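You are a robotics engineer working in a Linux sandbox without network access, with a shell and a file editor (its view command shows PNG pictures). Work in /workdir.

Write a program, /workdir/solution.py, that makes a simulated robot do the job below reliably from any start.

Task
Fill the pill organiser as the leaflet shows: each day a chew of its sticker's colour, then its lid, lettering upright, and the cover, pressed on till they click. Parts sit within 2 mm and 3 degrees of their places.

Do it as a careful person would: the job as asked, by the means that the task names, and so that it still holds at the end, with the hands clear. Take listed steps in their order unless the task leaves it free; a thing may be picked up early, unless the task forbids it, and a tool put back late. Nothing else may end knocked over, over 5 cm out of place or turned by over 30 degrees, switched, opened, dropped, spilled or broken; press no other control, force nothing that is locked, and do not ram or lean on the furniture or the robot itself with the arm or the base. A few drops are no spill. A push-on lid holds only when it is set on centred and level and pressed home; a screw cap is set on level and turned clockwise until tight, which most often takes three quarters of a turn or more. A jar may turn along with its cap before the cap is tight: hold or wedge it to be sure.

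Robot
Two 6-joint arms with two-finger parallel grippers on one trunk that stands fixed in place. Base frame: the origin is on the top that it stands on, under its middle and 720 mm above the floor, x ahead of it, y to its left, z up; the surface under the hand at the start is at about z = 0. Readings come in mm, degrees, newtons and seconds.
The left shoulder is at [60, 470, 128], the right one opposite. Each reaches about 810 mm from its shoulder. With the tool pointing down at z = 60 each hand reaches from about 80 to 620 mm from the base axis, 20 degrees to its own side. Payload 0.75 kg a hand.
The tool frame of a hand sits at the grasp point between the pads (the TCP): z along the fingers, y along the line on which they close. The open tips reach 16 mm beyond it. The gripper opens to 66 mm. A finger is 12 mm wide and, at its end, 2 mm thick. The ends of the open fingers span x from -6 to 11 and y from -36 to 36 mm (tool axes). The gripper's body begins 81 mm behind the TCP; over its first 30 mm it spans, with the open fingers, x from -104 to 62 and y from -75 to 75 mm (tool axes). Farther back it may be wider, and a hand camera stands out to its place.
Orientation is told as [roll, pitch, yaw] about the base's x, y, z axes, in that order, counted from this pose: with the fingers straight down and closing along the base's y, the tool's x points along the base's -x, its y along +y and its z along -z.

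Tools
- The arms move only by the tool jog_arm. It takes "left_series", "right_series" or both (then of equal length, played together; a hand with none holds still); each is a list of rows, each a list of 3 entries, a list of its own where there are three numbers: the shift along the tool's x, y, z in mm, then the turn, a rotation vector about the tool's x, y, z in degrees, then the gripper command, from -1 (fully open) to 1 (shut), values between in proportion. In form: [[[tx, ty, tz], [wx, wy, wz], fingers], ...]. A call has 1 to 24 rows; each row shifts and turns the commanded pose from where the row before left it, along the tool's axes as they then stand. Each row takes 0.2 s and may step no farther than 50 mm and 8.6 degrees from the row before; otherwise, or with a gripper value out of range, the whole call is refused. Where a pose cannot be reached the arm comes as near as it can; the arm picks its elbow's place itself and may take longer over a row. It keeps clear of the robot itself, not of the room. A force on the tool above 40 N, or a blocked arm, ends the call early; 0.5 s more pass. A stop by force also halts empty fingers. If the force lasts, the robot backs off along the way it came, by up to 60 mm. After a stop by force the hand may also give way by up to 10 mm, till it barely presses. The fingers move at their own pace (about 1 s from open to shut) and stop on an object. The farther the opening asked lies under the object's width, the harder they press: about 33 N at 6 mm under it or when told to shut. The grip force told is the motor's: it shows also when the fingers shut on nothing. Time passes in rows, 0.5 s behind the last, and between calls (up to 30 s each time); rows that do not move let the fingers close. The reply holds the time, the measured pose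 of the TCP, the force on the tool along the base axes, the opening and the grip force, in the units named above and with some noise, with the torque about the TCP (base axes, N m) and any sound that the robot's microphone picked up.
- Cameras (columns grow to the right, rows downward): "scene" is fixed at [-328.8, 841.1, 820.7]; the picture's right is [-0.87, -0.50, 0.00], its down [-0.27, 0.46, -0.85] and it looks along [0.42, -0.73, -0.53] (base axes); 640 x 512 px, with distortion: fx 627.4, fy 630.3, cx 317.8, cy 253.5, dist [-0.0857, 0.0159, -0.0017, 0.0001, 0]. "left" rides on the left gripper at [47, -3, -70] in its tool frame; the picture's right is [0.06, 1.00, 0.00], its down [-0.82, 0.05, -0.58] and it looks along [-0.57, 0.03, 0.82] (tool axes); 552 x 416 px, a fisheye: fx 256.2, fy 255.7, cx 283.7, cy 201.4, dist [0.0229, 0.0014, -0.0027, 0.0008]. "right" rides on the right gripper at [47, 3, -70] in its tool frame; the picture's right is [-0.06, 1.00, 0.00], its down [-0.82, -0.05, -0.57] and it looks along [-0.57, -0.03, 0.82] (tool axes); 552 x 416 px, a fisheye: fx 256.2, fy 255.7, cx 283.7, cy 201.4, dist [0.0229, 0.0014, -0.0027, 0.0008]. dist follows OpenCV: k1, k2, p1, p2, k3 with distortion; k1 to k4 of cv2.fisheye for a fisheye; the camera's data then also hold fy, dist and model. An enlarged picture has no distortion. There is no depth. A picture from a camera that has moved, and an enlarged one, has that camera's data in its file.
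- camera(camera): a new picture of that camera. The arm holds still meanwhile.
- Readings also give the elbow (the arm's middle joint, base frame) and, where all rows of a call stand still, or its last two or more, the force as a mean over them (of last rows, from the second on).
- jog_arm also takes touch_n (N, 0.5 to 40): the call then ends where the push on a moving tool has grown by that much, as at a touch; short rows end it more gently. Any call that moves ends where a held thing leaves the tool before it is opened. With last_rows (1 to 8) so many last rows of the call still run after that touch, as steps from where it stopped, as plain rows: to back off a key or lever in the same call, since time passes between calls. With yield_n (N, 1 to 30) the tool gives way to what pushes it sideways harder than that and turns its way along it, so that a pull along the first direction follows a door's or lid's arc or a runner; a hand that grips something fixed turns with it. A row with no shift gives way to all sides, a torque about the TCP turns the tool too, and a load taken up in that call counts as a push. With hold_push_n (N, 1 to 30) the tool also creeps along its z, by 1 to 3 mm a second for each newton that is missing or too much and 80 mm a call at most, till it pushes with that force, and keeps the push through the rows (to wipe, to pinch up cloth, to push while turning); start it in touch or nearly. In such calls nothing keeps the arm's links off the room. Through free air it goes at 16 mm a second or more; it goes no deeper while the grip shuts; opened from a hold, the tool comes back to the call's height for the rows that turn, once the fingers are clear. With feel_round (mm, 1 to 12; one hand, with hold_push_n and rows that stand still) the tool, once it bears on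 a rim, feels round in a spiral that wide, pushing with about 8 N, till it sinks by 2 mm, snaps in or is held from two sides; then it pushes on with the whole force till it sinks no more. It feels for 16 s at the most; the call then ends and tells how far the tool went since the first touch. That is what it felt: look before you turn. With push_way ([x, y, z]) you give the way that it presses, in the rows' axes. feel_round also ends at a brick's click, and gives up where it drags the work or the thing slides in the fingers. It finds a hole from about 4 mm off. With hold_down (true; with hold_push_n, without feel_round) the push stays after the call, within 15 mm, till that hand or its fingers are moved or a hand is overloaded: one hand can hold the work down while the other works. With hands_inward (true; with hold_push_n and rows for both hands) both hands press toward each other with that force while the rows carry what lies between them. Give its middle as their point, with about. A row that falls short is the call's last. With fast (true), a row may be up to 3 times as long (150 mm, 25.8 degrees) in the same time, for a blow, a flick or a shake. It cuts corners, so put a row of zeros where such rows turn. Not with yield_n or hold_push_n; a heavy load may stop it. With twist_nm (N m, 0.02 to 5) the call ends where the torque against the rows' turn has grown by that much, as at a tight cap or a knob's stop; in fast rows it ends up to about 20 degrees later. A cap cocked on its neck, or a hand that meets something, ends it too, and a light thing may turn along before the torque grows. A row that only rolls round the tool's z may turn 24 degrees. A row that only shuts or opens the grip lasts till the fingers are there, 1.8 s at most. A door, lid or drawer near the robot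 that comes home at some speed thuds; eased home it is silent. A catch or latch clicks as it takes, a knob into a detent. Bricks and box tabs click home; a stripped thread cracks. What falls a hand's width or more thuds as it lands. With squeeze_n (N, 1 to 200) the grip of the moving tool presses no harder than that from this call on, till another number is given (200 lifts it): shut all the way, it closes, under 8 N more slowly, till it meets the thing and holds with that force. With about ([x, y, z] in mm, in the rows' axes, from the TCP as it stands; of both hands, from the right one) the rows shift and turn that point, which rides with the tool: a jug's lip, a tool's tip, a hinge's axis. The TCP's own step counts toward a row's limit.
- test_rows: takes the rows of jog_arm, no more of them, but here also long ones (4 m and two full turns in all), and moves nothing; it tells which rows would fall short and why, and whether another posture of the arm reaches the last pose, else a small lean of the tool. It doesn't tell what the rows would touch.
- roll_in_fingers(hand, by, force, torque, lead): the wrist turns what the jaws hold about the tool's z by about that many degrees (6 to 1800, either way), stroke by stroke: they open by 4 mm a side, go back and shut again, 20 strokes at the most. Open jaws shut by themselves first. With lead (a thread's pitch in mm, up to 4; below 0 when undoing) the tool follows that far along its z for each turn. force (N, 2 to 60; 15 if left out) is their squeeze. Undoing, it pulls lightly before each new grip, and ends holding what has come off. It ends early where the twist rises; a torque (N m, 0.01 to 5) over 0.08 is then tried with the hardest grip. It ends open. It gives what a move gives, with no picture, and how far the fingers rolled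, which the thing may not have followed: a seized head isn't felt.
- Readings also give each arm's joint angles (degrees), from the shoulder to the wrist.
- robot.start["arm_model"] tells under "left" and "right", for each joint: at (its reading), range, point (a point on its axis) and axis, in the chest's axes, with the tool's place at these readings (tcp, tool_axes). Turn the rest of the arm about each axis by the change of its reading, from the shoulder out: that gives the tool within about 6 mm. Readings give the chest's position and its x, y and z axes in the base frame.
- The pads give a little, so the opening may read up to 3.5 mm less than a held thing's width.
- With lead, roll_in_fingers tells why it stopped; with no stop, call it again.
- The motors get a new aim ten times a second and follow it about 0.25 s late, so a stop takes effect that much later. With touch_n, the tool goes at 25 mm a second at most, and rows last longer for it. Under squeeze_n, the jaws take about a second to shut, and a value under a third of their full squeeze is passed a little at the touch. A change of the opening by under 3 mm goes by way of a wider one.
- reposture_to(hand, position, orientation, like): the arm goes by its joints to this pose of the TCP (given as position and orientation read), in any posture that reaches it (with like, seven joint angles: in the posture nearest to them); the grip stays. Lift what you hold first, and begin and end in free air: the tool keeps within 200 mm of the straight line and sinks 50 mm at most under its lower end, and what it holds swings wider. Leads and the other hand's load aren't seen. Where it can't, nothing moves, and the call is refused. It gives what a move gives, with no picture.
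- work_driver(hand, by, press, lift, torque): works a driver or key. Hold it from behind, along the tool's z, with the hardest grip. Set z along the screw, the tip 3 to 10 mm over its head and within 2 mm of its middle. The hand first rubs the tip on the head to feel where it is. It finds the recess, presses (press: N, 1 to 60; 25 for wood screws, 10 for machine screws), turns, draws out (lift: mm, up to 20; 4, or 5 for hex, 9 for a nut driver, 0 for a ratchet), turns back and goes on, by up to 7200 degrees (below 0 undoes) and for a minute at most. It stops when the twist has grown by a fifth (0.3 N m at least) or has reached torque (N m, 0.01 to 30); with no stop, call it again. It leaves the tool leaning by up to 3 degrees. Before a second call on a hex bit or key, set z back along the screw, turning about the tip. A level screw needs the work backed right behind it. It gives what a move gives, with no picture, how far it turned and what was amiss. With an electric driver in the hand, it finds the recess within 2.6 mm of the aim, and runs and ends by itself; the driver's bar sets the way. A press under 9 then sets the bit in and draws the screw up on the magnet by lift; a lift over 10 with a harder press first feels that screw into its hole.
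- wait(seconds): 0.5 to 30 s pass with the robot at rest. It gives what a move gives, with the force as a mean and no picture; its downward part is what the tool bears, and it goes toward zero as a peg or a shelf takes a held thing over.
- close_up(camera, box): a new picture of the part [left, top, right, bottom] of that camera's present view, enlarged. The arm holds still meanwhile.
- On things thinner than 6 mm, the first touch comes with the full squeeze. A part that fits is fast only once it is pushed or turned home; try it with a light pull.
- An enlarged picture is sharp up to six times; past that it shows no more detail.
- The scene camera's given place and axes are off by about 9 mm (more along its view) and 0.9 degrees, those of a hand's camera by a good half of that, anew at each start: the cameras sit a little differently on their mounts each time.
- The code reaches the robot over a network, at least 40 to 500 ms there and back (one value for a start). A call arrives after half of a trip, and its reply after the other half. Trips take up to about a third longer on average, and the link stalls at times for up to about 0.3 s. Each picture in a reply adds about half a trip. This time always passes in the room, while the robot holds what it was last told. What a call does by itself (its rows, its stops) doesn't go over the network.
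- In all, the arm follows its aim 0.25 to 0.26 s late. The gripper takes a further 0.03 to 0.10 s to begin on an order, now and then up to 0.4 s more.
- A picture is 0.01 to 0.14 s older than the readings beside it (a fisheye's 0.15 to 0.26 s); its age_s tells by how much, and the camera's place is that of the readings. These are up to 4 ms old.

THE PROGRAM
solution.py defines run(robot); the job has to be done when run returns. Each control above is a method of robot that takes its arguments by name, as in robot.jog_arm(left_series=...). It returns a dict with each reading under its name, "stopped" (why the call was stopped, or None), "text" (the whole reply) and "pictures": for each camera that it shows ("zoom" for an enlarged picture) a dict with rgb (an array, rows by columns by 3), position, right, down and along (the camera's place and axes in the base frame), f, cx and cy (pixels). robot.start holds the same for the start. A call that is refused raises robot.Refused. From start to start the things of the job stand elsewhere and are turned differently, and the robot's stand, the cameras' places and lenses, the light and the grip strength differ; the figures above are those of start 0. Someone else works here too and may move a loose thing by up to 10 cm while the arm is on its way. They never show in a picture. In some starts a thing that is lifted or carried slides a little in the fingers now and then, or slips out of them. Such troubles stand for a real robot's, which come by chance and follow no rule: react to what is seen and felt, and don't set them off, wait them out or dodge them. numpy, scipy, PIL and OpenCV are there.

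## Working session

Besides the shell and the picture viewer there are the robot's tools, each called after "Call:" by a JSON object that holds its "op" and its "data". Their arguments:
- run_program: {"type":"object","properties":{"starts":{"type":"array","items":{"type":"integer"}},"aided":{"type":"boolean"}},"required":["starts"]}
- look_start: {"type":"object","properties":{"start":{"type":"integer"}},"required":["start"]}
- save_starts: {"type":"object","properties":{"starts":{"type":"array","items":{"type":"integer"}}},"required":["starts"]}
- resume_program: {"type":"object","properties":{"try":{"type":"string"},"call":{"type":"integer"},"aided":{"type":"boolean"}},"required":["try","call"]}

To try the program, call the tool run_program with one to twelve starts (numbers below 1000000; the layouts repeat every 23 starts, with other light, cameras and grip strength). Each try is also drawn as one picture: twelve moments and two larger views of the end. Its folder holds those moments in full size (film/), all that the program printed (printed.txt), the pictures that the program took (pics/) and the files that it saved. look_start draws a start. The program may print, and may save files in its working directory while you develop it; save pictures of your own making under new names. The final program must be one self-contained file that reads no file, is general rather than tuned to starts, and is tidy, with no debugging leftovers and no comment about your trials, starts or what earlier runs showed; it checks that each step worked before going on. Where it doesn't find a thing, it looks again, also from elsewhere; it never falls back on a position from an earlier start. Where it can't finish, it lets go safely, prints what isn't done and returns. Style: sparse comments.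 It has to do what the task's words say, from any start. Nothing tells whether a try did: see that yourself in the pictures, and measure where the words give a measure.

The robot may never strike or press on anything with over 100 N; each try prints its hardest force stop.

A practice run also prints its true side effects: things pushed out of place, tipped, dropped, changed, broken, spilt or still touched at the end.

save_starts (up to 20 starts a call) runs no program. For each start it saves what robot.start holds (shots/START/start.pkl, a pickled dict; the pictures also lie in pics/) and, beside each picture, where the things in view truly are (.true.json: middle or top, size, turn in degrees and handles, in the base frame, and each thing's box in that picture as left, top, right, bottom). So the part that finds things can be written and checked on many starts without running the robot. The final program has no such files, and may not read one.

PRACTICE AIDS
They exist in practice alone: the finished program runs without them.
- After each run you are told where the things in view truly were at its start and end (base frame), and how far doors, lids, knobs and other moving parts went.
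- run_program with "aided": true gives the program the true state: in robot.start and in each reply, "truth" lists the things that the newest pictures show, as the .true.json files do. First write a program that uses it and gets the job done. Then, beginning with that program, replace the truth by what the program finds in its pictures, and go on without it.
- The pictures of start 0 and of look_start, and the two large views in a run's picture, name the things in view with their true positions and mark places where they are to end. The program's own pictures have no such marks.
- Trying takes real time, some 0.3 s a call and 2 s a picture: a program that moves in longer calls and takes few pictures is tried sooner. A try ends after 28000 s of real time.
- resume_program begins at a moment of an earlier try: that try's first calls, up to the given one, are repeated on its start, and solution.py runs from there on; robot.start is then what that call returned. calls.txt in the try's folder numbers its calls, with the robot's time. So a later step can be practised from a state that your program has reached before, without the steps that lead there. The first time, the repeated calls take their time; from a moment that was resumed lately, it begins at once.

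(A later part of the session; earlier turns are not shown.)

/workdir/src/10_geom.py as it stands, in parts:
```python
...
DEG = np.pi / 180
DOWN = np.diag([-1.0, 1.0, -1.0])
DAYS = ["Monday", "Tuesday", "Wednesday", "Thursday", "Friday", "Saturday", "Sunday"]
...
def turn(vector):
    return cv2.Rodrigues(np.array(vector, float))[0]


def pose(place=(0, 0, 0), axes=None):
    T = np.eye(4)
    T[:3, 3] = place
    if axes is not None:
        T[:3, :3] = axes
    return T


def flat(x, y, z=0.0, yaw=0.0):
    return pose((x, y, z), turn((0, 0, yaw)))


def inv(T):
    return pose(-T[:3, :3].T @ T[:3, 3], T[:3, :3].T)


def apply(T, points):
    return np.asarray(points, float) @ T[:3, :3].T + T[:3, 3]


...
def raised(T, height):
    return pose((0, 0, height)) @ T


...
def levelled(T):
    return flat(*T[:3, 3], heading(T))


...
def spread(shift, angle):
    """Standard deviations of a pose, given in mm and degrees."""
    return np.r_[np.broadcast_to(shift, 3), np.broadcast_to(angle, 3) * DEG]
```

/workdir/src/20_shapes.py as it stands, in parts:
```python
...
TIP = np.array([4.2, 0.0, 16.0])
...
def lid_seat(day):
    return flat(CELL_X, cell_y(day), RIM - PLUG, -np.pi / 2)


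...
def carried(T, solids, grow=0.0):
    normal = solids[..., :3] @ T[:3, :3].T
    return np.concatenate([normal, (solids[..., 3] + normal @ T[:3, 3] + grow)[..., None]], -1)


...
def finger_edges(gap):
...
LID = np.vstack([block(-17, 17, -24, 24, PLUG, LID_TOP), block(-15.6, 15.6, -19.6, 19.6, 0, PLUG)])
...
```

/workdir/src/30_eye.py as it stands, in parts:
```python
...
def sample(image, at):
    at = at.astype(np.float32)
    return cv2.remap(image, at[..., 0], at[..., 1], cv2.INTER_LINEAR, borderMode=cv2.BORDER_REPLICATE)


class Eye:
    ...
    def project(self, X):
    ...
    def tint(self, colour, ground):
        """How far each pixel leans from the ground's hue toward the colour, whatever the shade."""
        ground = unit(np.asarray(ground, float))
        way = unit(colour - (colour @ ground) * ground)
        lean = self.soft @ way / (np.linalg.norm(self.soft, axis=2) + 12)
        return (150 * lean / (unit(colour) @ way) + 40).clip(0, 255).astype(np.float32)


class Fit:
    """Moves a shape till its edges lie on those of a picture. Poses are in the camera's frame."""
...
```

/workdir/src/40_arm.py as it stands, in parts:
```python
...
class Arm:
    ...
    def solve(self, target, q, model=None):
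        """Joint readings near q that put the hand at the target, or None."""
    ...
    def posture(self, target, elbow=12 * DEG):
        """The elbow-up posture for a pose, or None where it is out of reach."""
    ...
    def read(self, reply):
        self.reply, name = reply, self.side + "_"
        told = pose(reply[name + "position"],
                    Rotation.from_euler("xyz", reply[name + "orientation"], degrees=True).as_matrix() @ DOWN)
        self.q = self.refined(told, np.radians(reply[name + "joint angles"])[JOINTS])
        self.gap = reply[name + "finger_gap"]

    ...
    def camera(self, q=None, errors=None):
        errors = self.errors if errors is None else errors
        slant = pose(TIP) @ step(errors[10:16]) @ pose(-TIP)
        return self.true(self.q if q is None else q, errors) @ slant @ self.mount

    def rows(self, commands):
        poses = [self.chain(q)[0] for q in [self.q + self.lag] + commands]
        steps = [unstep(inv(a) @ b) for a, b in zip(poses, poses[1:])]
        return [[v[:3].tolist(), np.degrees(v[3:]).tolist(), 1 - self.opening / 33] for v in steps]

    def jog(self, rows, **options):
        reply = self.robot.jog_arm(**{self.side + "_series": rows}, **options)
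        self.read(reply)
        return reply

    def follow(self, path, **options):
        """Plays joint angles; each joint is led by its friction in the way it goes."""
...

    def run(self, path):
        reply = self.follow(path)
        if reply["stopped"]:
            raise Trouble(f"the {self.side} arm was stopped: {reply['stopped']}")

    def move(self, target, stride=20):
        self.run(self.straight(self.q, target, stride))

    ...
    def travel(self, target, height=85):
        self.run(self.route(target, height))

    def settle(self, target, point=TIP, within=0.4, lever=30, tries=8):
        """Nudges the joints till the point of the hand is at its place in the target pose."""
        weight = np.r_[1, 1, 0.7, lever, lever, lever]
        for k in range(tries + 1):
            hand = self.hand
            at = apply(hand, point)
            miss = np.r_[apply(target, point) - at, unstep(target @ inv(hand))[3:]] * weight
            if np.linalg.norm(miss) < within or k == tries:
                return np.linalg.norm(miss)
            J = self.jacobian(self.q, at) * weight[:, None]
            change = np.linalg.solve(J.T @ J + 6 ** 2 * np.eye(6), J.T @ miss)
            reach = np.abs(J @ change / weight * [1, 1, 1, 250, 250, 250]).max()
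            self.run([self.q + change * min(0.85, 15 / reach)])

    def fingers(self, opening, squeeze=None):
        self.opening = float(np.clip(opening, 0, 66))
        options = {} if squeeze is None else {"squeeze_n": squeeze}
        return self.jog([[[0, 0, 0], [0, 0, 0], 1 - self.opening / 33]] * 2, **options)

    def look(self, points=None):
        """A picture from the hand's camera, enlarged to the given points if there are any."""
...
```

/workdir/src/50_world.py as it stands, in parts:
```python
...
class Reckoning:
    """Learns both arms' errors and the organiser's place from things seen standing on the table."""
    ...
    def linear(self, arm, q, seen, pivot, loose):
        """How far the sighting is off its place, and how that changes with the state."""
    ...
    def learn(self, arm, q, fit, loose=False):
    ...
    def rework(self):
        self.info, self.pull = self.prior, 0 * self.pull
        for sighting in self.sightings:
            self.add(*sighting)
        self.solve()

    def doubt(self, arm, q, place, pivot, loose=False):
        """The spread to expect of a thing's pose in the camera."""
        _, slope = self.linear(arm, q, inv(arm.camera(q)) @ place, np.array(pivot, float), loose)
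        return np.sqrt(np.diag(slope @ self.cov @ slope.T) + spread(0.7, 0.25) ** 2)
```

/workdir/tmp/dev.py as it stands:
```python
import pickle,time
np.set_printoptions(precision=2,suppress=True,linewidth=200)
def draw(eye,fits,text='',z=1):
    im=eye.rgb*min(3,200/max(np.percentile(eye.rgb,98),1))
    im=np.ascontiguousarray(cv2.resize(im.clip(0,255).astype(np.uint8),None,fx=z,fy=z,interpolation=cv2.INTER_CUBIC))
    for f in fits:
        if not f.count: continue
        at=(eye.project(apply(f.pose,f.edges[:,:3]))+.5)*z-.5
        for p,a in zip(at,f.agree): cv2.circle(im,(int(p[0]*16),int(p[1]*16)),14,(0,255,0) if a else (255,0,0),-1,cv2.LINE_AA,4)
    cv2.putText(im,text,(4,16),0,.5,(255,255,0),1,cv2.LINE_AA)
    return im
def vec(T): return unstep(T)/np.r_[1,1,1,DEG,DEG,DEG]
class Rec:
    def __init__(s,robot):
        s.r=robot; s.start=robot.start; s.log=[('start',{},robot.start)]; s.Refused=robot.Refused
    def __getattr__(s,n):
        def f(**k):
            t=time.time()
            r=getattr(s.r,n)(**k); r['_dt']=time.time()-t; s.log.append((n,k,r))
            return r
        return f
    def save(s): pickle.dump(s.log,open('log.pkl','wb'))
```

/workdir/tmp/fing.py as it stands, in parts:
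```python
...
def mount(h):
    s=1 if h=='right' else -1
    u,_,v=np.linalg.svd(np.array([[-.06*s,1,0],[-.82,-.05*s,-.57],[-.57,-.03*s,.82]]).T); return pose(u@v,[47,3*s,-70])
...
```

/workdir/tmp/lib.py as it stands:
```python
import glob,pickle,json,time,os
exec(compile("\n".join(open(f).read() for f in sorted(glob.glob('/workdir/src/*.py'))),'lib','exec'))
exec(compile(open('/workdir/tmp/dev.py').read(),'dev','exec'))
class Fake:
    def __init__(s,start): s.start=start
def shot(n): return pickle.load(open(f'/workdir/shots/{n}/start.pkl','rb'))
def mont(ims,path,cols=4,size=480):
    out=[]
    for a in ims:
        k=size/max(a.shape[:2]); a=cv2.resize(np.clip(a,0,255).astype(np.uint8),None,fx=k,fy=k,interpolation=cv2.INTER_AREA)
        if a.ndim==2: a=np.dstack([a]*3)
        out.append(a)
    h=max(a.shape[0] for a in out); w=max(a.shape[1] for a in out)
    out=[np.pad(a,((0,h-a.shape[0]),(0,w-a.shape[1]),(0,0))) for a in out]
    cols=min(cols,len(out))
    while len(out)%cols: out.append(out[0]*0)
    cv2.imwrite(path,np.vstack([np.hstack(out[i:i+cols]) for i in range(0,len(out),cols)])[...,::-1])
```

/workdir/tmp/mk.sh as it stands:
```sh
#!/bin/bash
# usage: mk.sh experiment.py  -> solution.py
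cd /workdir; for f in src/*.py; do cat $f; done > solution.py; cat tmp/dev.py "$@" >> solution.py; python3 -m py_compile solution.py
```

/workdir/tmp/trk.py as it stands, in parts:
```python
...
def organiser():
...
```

View /workdir/tmp/a.png

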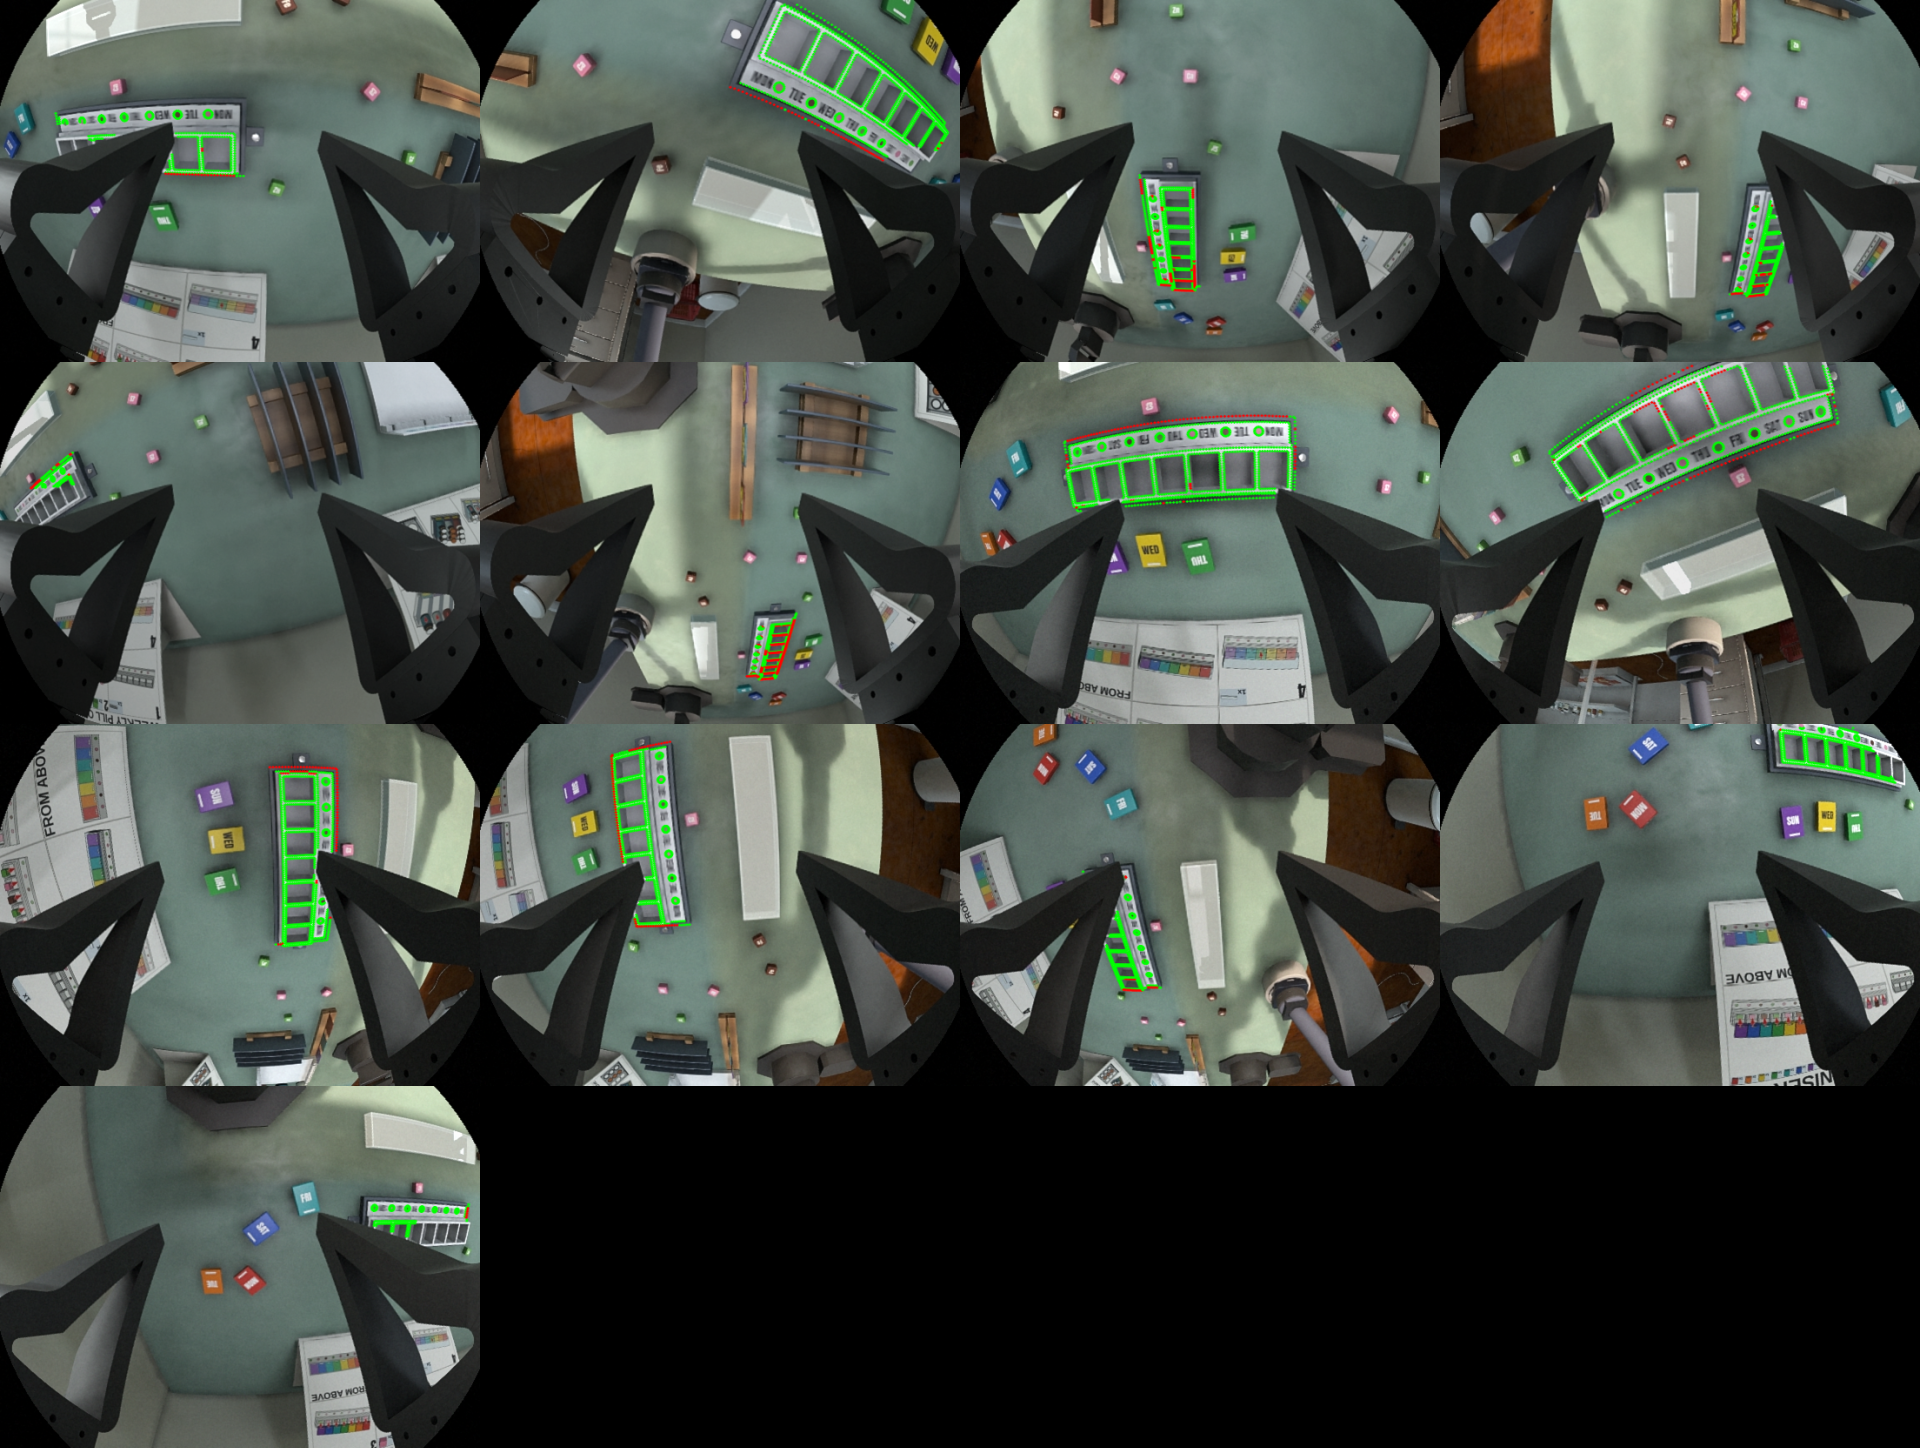

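```bash
cd /workdir && python3 - <<'E'
p='src/40_arm.py'; s=open(p).read()
s=s.replace("""    def run(self, path):
        reply = self.follow(path)
""","""    def run(self, path, ease=True):
        if ease:
            before = path[-2] if len(path) > 1 else self.q
            path = path[:-1] + [before + (path[-1] - before) * share for share in (0.6, 0.87, 0.97, 1)]
        reply = self.follow(path)
""")
s=s.replace("self.run([self.q + change * min(0.85, 15 / reach)])","self.run([self.q + change * min(0.85, 15 / reach)], False)")
open(p,'w').write(s)
E
cat > tmp/base1.py <<'E'
def view(x,y,z,yaw,pitch): return flat(x,y,z,yaw*DEG)@pose(axes=turn((0,pitch*DEG,0))@DOWN)
V={'right':[(330,-100,200,0,10),(300,-120,150,160,0),(400,-200,250,90,10),(200,-130,250,90,15)],
'left':[(280,10,190,0,10),(270,10,150,-160,0),(370,120,240,-90,10),(170,130,260,-90,15)]}
N=[0]; U=np.r_[1,1,1,DEG,DEG,DEG]
def show(eye,fits,text=''):
    N[0]+=1; cv2.imwrite(f'o{N[0]:03d}.jpg',draw(eye,fits,text)[...,::-1])
def truth(R,name):
    for n,k,r in R.log[::-1]:
        for t in r.get('truth') or []:
            if t['name']==name: return flat(*t['centre'][:2],t['foot_top_z'][0],t['yaw']*DEG)
def fit_org(W,a,e,blockers=None,wide=2):
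    d=W.doubt(a,e.q,W.organiser,(0,0,20)); g=inv(e.place)@W.organiser
    f=Fit(e,organiser_edges,g,d*wide,min(30,4*np.linalg.norm(d[:2])),(0,0,20),blockers=blockers)
    ok=f.share>.5 and f.count>60 and W.learn(a,e.q,f); e.place=a.camera()
    print('  org',round(f.share,2),f.count,ok,vec(inv(g)@f.pose)); return f
def calibrate(R,side='right'):
    arms={s:Arm(R,s) for s in('left','right')}; o=truth(R,'pill organiser')
    W=Reckoning(list(arms.values()),flat(*o[:2,3])); a=arms[side]
    if side=='right': arms['left'].travel(view(300,400,250,0,0),200)
    else: arms['right'].travel(view(300,-450,250,0,0),200)
    for k,v in enumerate(V[side]):
        a.travel(view(*v),130)
        if k==0:
            e=a.lens; f=max([Fit(e,lambda _:finger_edges(66),inv(a.mount)@pose((0,0,dz)),spread(5,.2),9,TIP) for dz in(-8,0,8)],key=lambda f:f.share); a.mount=inv(f.pose)
            e=a.look(apply(a.hand,[(4,-45,16),(4,45,16),(4,0,-10)])); f=Fit(e,lambda _:finger_edges(66),inv(a.mount),spread(2,.2),2,TIP,blockers=np.zeros((0,6,4))); print('fing',f.share,vec(a.mount@f.pose)); a.mount=inv(f.pose)
        e=a.look(); fit_org(W,a,e)
    W.rework()
    for s,n in W.sightings: print(s[0].side,W.linear(*s)[0]/U)
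    print(vec(W.organiser),o[:2,3])
    return arms,W,W.organiser@inv(flat(*o[:2,3]))
def corners(x,y,z0,z1): return np.array(list(itertools.product((-x,x),(-y,y),(z0,z1))),float)
def colours(e,T,hx,hy,z):
    g=np.array([(x*hx,y*hy,z) for x in np.linspace(-.8,.8,9) for y in np.linspace(-.8,.8,9)])
    c=sample(e.soft,e.project(apply(T,g))[None])[0]; sat=c.std(1)/(c.mean(1)+5)
    an=np.arange(40)*np.pi/20; ring=np.c_[np.cos(an),np.sin(an),0*an]*(np.hypot(hx,hy)+10)
    return np.median(c[sat>=np.median(sat)],0),np.median(sample(e.soft,e.project(apply(T,ring))[None])[0],0)
def grasp(z,yaw,tilt=0): return flat(0,0,z,yaw*DEG)@pose(axes=turn((0,tilt*DEG,0))@DOWN)@pose(-TIP)
def settle(a,target,point=TIP,within=.4,**k):
    n=len(a.robot.log); first=vec(inv(target@pose(point))@a.hand@pose(point)); m=a.settle(target,point,within,**k)
    print('  settle',first,'->',vec(inv(target@pose(point))@a.hand@pose(point)),round(m,2),'calls',len(a.robot.log)-n)
def tell(a,r,tag=''):
    print('  ',tag,'F',r[a.side+'_contact_force'],'gap',r[a.side+'_finger_gap'],r[a.side+'_grasp_force'],r['stopped'],{k:v for k,v in r.items() if 'sound' in k or 'hear' in k},r['text'][:100])
def pick(a,W,P,shape,size,G,opening,squeeze):
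    a.opening=opening; a.travel(raised(P@G,35))
    for k in range(2):
        e=a.look(apply(P,corners(size[0]+12,size[1]+12,0,14))); g=inv(e.place)@P
        col,gr=colours(e,g,*size,14); f=Fit(e,shape,g,spread((6,6,2),(.4,.4,6)),10 if k==0 else 3,(0,0,12),e.tint(col,gr))
        Q=e.place@f.pose; print('  part',round(f.share,2),f.count,vec(inv(P)@Q),col,gr); show(e,[f],'pick'); P=levelled(Q)
        if k==0: a.move(raised(P@G,12)); settle(a,raised(P@G,12),within=1.5)
    a.move(raised(P@G,1)); settle(a,P@G,within=.6)
    hand=a.hand; r=a.fingers(0,squeeze); tell(a,r,'grip'); print('  moved in grip',vec(inv(hand)@a.hand))
    return inv(a.hand)@P,col,gr
def sight(a,W,grip,shape,solid,size,col,gr,seat,loose=1.):
    e=a.look(np.vstack([apply(a.hand@grip,corners(size[0]+5,size[1]+5,0,14)),apply(W.organiser@levelled(seat),corners(24,40,0,0))]))
    g=inv(e.place)@a.hand@grip
    f=Fit(e,shape,g,spread(1.5*loose,1.5*loose),4,(0,0,12),e.tint(col,gr)); print('  held',round(f.share,2),f.count,vec(inv(g)@f.pose),np.sqrt(np.diag(np.linalg.inv(f.info+1e-6*np.eye(6))))/U)
    o=fit_org(W,a,e,np.vstack([e.blockers,carried(f.pose,solid,1)])); show(e,[f,o],'held')
    print('  part on seat',vec(inv(o.pose@seat)@f.pose))
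    return inv(a.hand)@e.place@f.pose,e.place@o.pose
E
cat > tmp/e2.py <<'E'
def run(robot):
    R=Rec(robot)
    try:
        arms,W,shift=calibrate(R); a=arms['right']
        for day in (4,5):
            P=shift@truth(R,DAYS[day].lower()+' lid'); print(DAYS[day],vec(P))
            seat=lid_seat(day)
            for yaw in (180,0):
                G=grasp(8,yaw)
                if a.posture(P@G) is not None and a.posture(W.organiser@seat@G) is not None: break
            grip,col,gr=pick(a,W,P,lid_edges,(17,24),G,66,15)
            a.travel(raised(W.organiser@seat,14)@inv(grip))
            point=apply(grip,(0,0,0))
            for h in (9,7.5):
                grip,O=sight(a,W,grip,lid_edges,LID,(17,24),col,gr,seat)
                settle(a,raised(O@seat,h)@inv(grip),point,.25)
            grip,O=sight(a,W,grip,lid_edges,LID,(17,24),col,gr,seat)
            settle(a,raised(O@seat,7)@inv(grip),point,.2)
            q=a.q
            for k in range(16):
                q=a.solve(raised(O@seat,7-1.5*(k+1))@inv(grip),q); cmd=getattr(a,'_c',None)
                r=a.jog(a.rows([q+np.sign(q-a.q)*0])[:0]+[[(a.hand[:3,:3].T@[0,0,-2.]).tolist(),[0,0,0],1]]*1)
                tell(a,r,f'push {k} {vec(inv(O@seat)@a.hand@grip)}')
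                if r['stopped'] or 'click' in r['text']: break
            a.lag=np.zeros(6); sight(a,W,grip,lid_edges,LID,(17,24),col,gr,seat)
            print([t for t in R.log[-1][2]['truth'] if DAYS[day].lower() in t['name']])
            r=a.jog([[(a.hand[:3,:3].T@[0,0,2.*(k-3)]).tolist(),[0,0,0],1]]); a.lag=np.zeros(6)
            a.fingers(58); a.move(raised(a.hand,30)); e=a.look(apply(O@seat,corners(40,40,0,14))); show(e,[])
            print([t for t in R.log[-1][2]['truth'] if DAYS[day].lower() in t['name']])
    finally: R.save()
E
tmp/mk.sh tmp/base1.py tmp/e2.py
```

```text
(no output)
```

Call:
{"op": "run_program", "data": {"starts": [0], "aided": true}}

```text
start 0: the program crashed; ended at 98 s after 73 calls; force stops 1, the hardest at 53 N; side effects: week case is still touched; picture: runs/010_start0/film.png
truly, at the start (base frame, mm): calcium chew middle [345.0, 181.0, 7.0], turned -69.0 degrees; iron chew middle [140.0, 135.0, 7.0], turned -126.0 degrees; calcium chew middle [183.0, -38.0, 7.0], turned -140.0 degrees; zinc chew middle [352.0, 103.0, 7.0], turned -167.0 degrees; iron chew middle [348.0, 287.0, 7.0], turned -123.0 degrees; calcium chew middle [226.0, 66.0, 7.0], turned 55.0 degrees; zinc chew middle [80.0, -60.0, 7.0], turned -177.0 degrees; monday lid middle [256.0, -294.0, 8.0], turned 91.0 degrees; tuesday lid middle [434.0, -341.0, 8.0], turned -75.0 degrees; wednesday lid middle [562.0, -345.0, 8.0], turned 71.0 degrees; thursday lid middle [157.0, -145.0, 8.0], turned 151.0 degrees; friday lid middle [350.0, -343.0, 8.0], turned 74.0 degrees; saturday lid middle [256.0, -513.0, 8.0], turned 51.0 degrees; sunday lid middle [232.0, -186.0, 8.0], turned -5.0 degrees; organiser cover middle [452.0, -57.0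, 13.0], turned -78.0 degrees; pill organiser middle [318.0, -90.0, 20.0], turned -90.0 degrees
truly, at the end (base frame, mm): calcium chew middle [345.0, 181.0, 7.0], turned -69.0 degrees; iron chew middle [140.0, 135.0, 7.0], turned -126.0 degrees; calcium chew middle [183.0, -38.0, 7.0], turned -140.0 degrees; zinc chew middle [352.0, 103.0, 7.0], turned -167.0 degrees; iron chew middle [348.0, 287.0, 7.0], turned -123.0 degrees; calcium chew middle [226.0, 66.0, 7.0], turned 55.0 degrees; zinc chew middle [80.0, -60.0, 7.0], turned -177.0 degrees; monday lid middle [256.0, -294.0, 8.0], turned 91.0 degrees; tuesday lid middle [434.0, -341.0, 8.0], turned -75.0 degrees; wednesday lid middle [562.0, -345.0, 8.0], turned 71.0 degrees; thursday lid middle [157.0, -145.0, 8.0], turned 151.0 degrees; friday lid middle [350.0, -343.0, 8.0], turned 74.0 degrees; sunday lid middle [232.0, -186.0, 8.0], turned -5.0 degrees; organiser cover middle [452.0, -57.0, 13.0], turned -78.0 degrees; pill organiser middle [271.0, -483.0, 28.0], turned 52.0 degrees; price ticket middle [230.0, 392.0, 29.0], turned -90.0 degrees
ft_position: [297.1, 402.9, 248.7]
left_orientation: [-0.9, -0.1, 0.1]
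left_contact_fo
   push 12 [-3.12  2.09 -6.51  0.84  1.44  0.08] F [-0.3, -0.5, 3.6] gap 0.0 14.1 None {} clock: 76.8
left_position: [297.1, 402.9, 248.7]
left_orientation: [-0.9, -0.1, 0.1]
left_contact_fo
   push 13 [-3.43  2.3  -8.41  0.83  1.44  0.08] F [-0.8, 1.5, 3.7] gap 0.0 14.2 None {} clock: 77.6
left_position: [296.9, 402.8, 248.9]
left_orientation: [-0.9, -0.1, 0.1]
left_contact_fo
   push 14 [ -3.53   2.34 -10.11   0.93   1.44   0.07] F [1.4, 1.8, 3.5] gap 0.0 14.3 None {} clock: 78.4
left_position: [296.9, 402.8, 248.9]
left_orientation: [-0.9, -0.1, 0.1]
left_contact_fo
   push 15 [ -3.28   2.26 -11.92   0.93   1.53   0.06] F [1.2, 1.7, 4.1] gap 0.0 13.8 None {} clock: 79.2
left_position: [296.9, 402.8, 248.9]
left_orientation: [-0.9, -0.1, 0.1]
left_contact_fo
  held 0.0 0 [0. 0. 0. 0. 0. 0.] [ 1000.    1000.    1000.   57295.78 57295.78 57295.78]
  org 0.77 99 True [-0.04 -0.05 -0.11  0.1  -0.08  0.05]
  part on seat [ -3.25   2.42 -11.87   0.92   1.39   0.07]
[{'name': 'friday lid', 'centre': [350.0, -343.0, 8.0], 'size': [34.0, 48.0, 15.0], 'yaw': 74.0, 'tilt': 0, 'foot_top_z': [0.0, 15.0]}]
[{'name': 'friday lid', 'centre': [350.0, -343.0, 8.0], 'size': [34.0, 48.0, 15.0], 'yaw': 74.0, 'tilt': 0, 'foot_top_z': [0.0, 15.0]}]
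Saturday [ 263.67 -476.19    0.      0.      0.     51.53]
  part 0.61 76 [-7.26  3.84  4.65  0.01 -0.03  0.2 ] [36.03 40.59 43.23] [51.4  55.54 55.68]
Traceback (most recent call last):
  File "solution.py", line 726, in run
    grip,col,gr=pick(a,W,P,lid_edges,(17,24),G,66,15)
                ~~~~^^^^^^^^^^^^^^^^^^^^^^^^^^^^^^^^^
  File "solution.py", line 705, in pick
    if k==0: a.move(raised(P@G,12)); settle(a,raised(P@G,12),within=1.5)
             ~~~~~~^^^^^^^^^^^^^^^^
  File "solution.py", line 509, in move
    self.run(self.straight(self.q, target, stride))
    ~~~~~~~~^^^^^^^^^^^^^^^^^^^^^^^^^^^^^^^^^^^^^^^
  File "solution.py", line 506, in run
    raise Trouble(f"the {self.side} arm was stopped: {reply['stopped']}")
<run_path>.Trouble: the right arm was stopped: stopped in row 4 (right hand): the force on the tool passed its limit at 53 N (the readings are from after the stop); the commanded pose is now the measured one
```

```bash
cd /workdir && grep -v '^left_' runs/010_start0/printed.txt | cut -c1-220 | head -60; cat > tmp/ov.py <<'E'
exec(open('/workdir/tmp/lib.py').read())
import sys
fs=sorted(glob.glob(f'runs/{sys.argv[1]}/o*.jpg')); a=int(sys.argv[2]) if len(sys.argv)>2 else 0; b=int(sys.argv[3]) if len(sys.argv)>3 else a+12
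print(len(fs)); mont([cv2.imread(f)[...,::-1] for f in fs[a:b]],'tmp/a.png',4 if b-a>6 else 3,480 if b-a>6 else 552)
E
python3 tmp/ov.py 010_start0 0 9
```

```text
fing 0.8651685393258427 [-0.09  0.    0.14 -0.08  0.03 -0.07]
  org 0.82 806 True [ 0.87 25.91 -3.79 -1.55  0.04  2.08]
  org 0.78 613 True [ 0.44 -0.79 -1.17 -0.82 -1.1   0.05]
  org 0.78 635 True [-2.19 -0.2   2.14  0.51 -0.16 -0.09]
  org 0.73 433 True [ 0.37 -0.22 -0.2   0.32  0.36  0.04]
right [-0.25 -0.04 -0.13 -0.1  -0.1   0.03]
right [ 0.37 -0.   -0.35 -0.2  -0.82 -0.01]
right [ 0.08 -0.19  0.79  0.24 -0.58 -0.08]
right [ 0.15  0.05 -0.3   0.33  0.39  0.06]
[321.76 -52.63   0.     0.     0.     0.53] [318. -90.]
Friday [ 356.1  -305.33    0.      0.      0.     74.53]
  part 0.47 87 [ 7.39  1.04 -5.11 -0.03 -0.01  0.23] [45.08 59.81 59.31] [55.17 70.15 68.89]
  settle [-0.57  0.21 -0.08  0.22 -0.13 -0.17] -> [-0.57  0.21 -0.08  0.22 -0.13 -0.17] 0.63 calls 0
  part 0.43 67 [ 0.53  0.85 -0.6   0.    0.01 -0.3 ] [53.51 68.79 67.5 ] [57.51 72.42 70.77]
  settle [ 0.73  0.78 -1.21  0.13 -0.04  0.16] -> [ 0.01  0.23 -0.1  -0.37 -0.13 -0.14] 0.32 calls 1
   grip F [0.6, 0.2, -3.2] gap 0.0 14.4 None {} clock: 37.7
  moved in grip [ 0.02 -1.88 -0.11  0.09  0.   -0.4 ]
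  held 0.19 7 [ 1.27  1.59  0.17  0.08 -0.12 -0.12] [14.11 15.02 16.54 86.1  17.15  6.5 ]
  org 0.84 83 True [ 0.71 -0.82 -0.64 -0.07 -0.13 -0.03]
  part on seat [-1.17  3.19 15.77  0.24 -0.   -0.16]
  settle [-1.19 -3.15 -6.77  0.24  0.    0.15] -> [ 1.12  0.82  0.14 -0.23  0.16  0.31] 1.41 calls 8
  held 0.16 6 [ 0.43  2.21  0.53  0.28 -0.25  0.51] [ 169.53  614.63  767.99 2627.25 1873.15  677.23]
  org 0.84 63 True [-0.14 -0.26 -0.06 -0.11  0.01 -0.04]
  part on seat [ 1.53  1.76  9.19  0.26 -0.42  0.29]
  settle [ 1.53 -1.73 -1.69  0.26  0.42 -0.29] -> [-1.08  0.99  0.96 -0.39 -0.08 -0.54] 1.65 calls 8
  held 0.0 0 [ 1.22  2.58 -0.17  0.51 -0.46  0.76] [ 166.65  636.96  749.46 2477.14 1673.8   663.72]
  org 0.84 66 True [ 0.59 -0.21  0.04  0.   -0.03  0.01]
  part on seat [ 0.22  0.8   6.33  0.18 -0.48  1.25]
  settle [ 0.37 -0.75  0.69  0.16  0.51 -1.24] -> [ 0.09 -0.03  0.49 -0.16 -0.04  0.16] 0.38 calls 8
   push 0 [-0.82  0.29  6.89 -0.06  0.33 -0.06] F [0.5, -0.8, -1.9] gap 0.0 14.0 None {} clock: 67.1
   push 1 [-2.01  0.99  6.91  0.14  0.54  0.04] F [1.5, 2.5, 0.1] gap 0.0 14.0 None {} clock: 67.9
   push 2 [-2.82  1.79  7.02  0.33  0.84  0.03] F [3.7, 3.7, 1.2] gap 0.0 14.4 None {} clock: 68.7
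   push 3 [-3.17  1.93  6.12  0.43  0.94  0.03] F [4.2, 4.8, 1.7] gap 0.0 14.0 None {} clock: 69.5
   push 4 [-4.04  2.52  6.24  0.63  1.15  0.02] F [2.4, 3.9, 2.6] gap 0.0 13.7 None {} clock: 70.3
   push 5 [-3.5   2.15  4.33  0.63  1.24  0.11] F [2.6, 2.9, 3.2] gap 0.0 13.3 None {} clock: 71.2
   push 6 [-2.91  2.06  2.62  0.63  1.24  0.11] F [1.7, 3.2, 1.5] gap 0.0 14.4 None {} clock: 72.0
   push 7 [-3.65  2.54  2.54  0.83  1.35  0.1 ] F [0.6, 0.3, 3.1] gap 0.0 14.7 None {} clock: 72.8
   push 8 [-3.59  2.35  1.63  0.83  1.44  0.1 ] F [0.1, 1.8, 3.0] gap 0.0 14.4 None {} clock: 73.6
   push 9 [-3.4   2.16 -0.18  0.83  1.44  0.09] F [1.1, 1.1, 4.3] gap 0.0 14.0 None {} clock: 74.4
   push 10 [-3.71  2.37 -2.39  0.83  1.44  0.09] F [1.1, 0.4, 3.8] gap 0.0 14.2 None {} clock: 75.2
   push 11 [-3.91  2.41 -3.99  0.93  1.45  0.08] F [0.9, 0.5, 4.2] gap 0.0 14.4 None {} clock: 76.0
   push 12 [-3.12  2.09 -6.51  0.84  1.44  0.08] F [-0.3, -0.5, 3.6] gap 0.0 14.1 None {} clock: 76.8
   push 13 [-3.43  2.3  -8.41  0.83  1.44  0.08] F [-0.8, 1.5, 3.7] gap 0.0 14.2 None {} clock: 77.6
   push 14 [ -3.53   2.34 -10.11   0.93   1.44   0.07] F [1.4, 1.8, 3.5] gap 0.0 14.3 None {} clock: 78.4
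   push 15 [ -3.28   2.26 -11.92   0.93   1.53   0.06] F [1.2, 1.7, 4.1] gap 0.0 13.8 None {} clock: 79.2
  held 0.0 0 [0. 0. 0. 0. 0. 0.] [ 1000.    1000.    1000.   57295.78 57295.78 57295.78]
  org 0.77 99 True [-0.04 -0.05 -0.11  0.1  -0.08  0.05]
  part on seat [ -3.25   2.42 -11.87   0.92   1.39   0.07]
[{'name': 'friday lid', 'centre': [350.0, -343.0, 8.0], 'size': [34.0, 48.0, 15.0], 'yaw': 74.0, 'tilt': 0, 'foot_top_z': [0.0, 15.0]}]
[{'name': 'friday lid', 'centre': [350.0, -343.0, 8.0], 'size': [34.0, 48.0, 15.0], 'yaw': 74.0, 'tilt': 0, 'foot_top_z': [0.0, 15.0]}]
Saturday [ 263.67 -476.19    0.      0.      0.     51.53]
  part 0.61 76 [-7.26  3.84  4.65  0.01 -0.03  0.2 ] [36.03 40.59 43.23] [51.4  55.54 55.68]
Traceback (most recent call last):
  File "solution.py", line 726, in run
    grip,col,gr=pick(a,W,P,lid_edges,(17,24),G,66,15)
                ~~~~^^^^^^^^^^^^^^^^^^^^^^^^^^^^^^^^^
8
```

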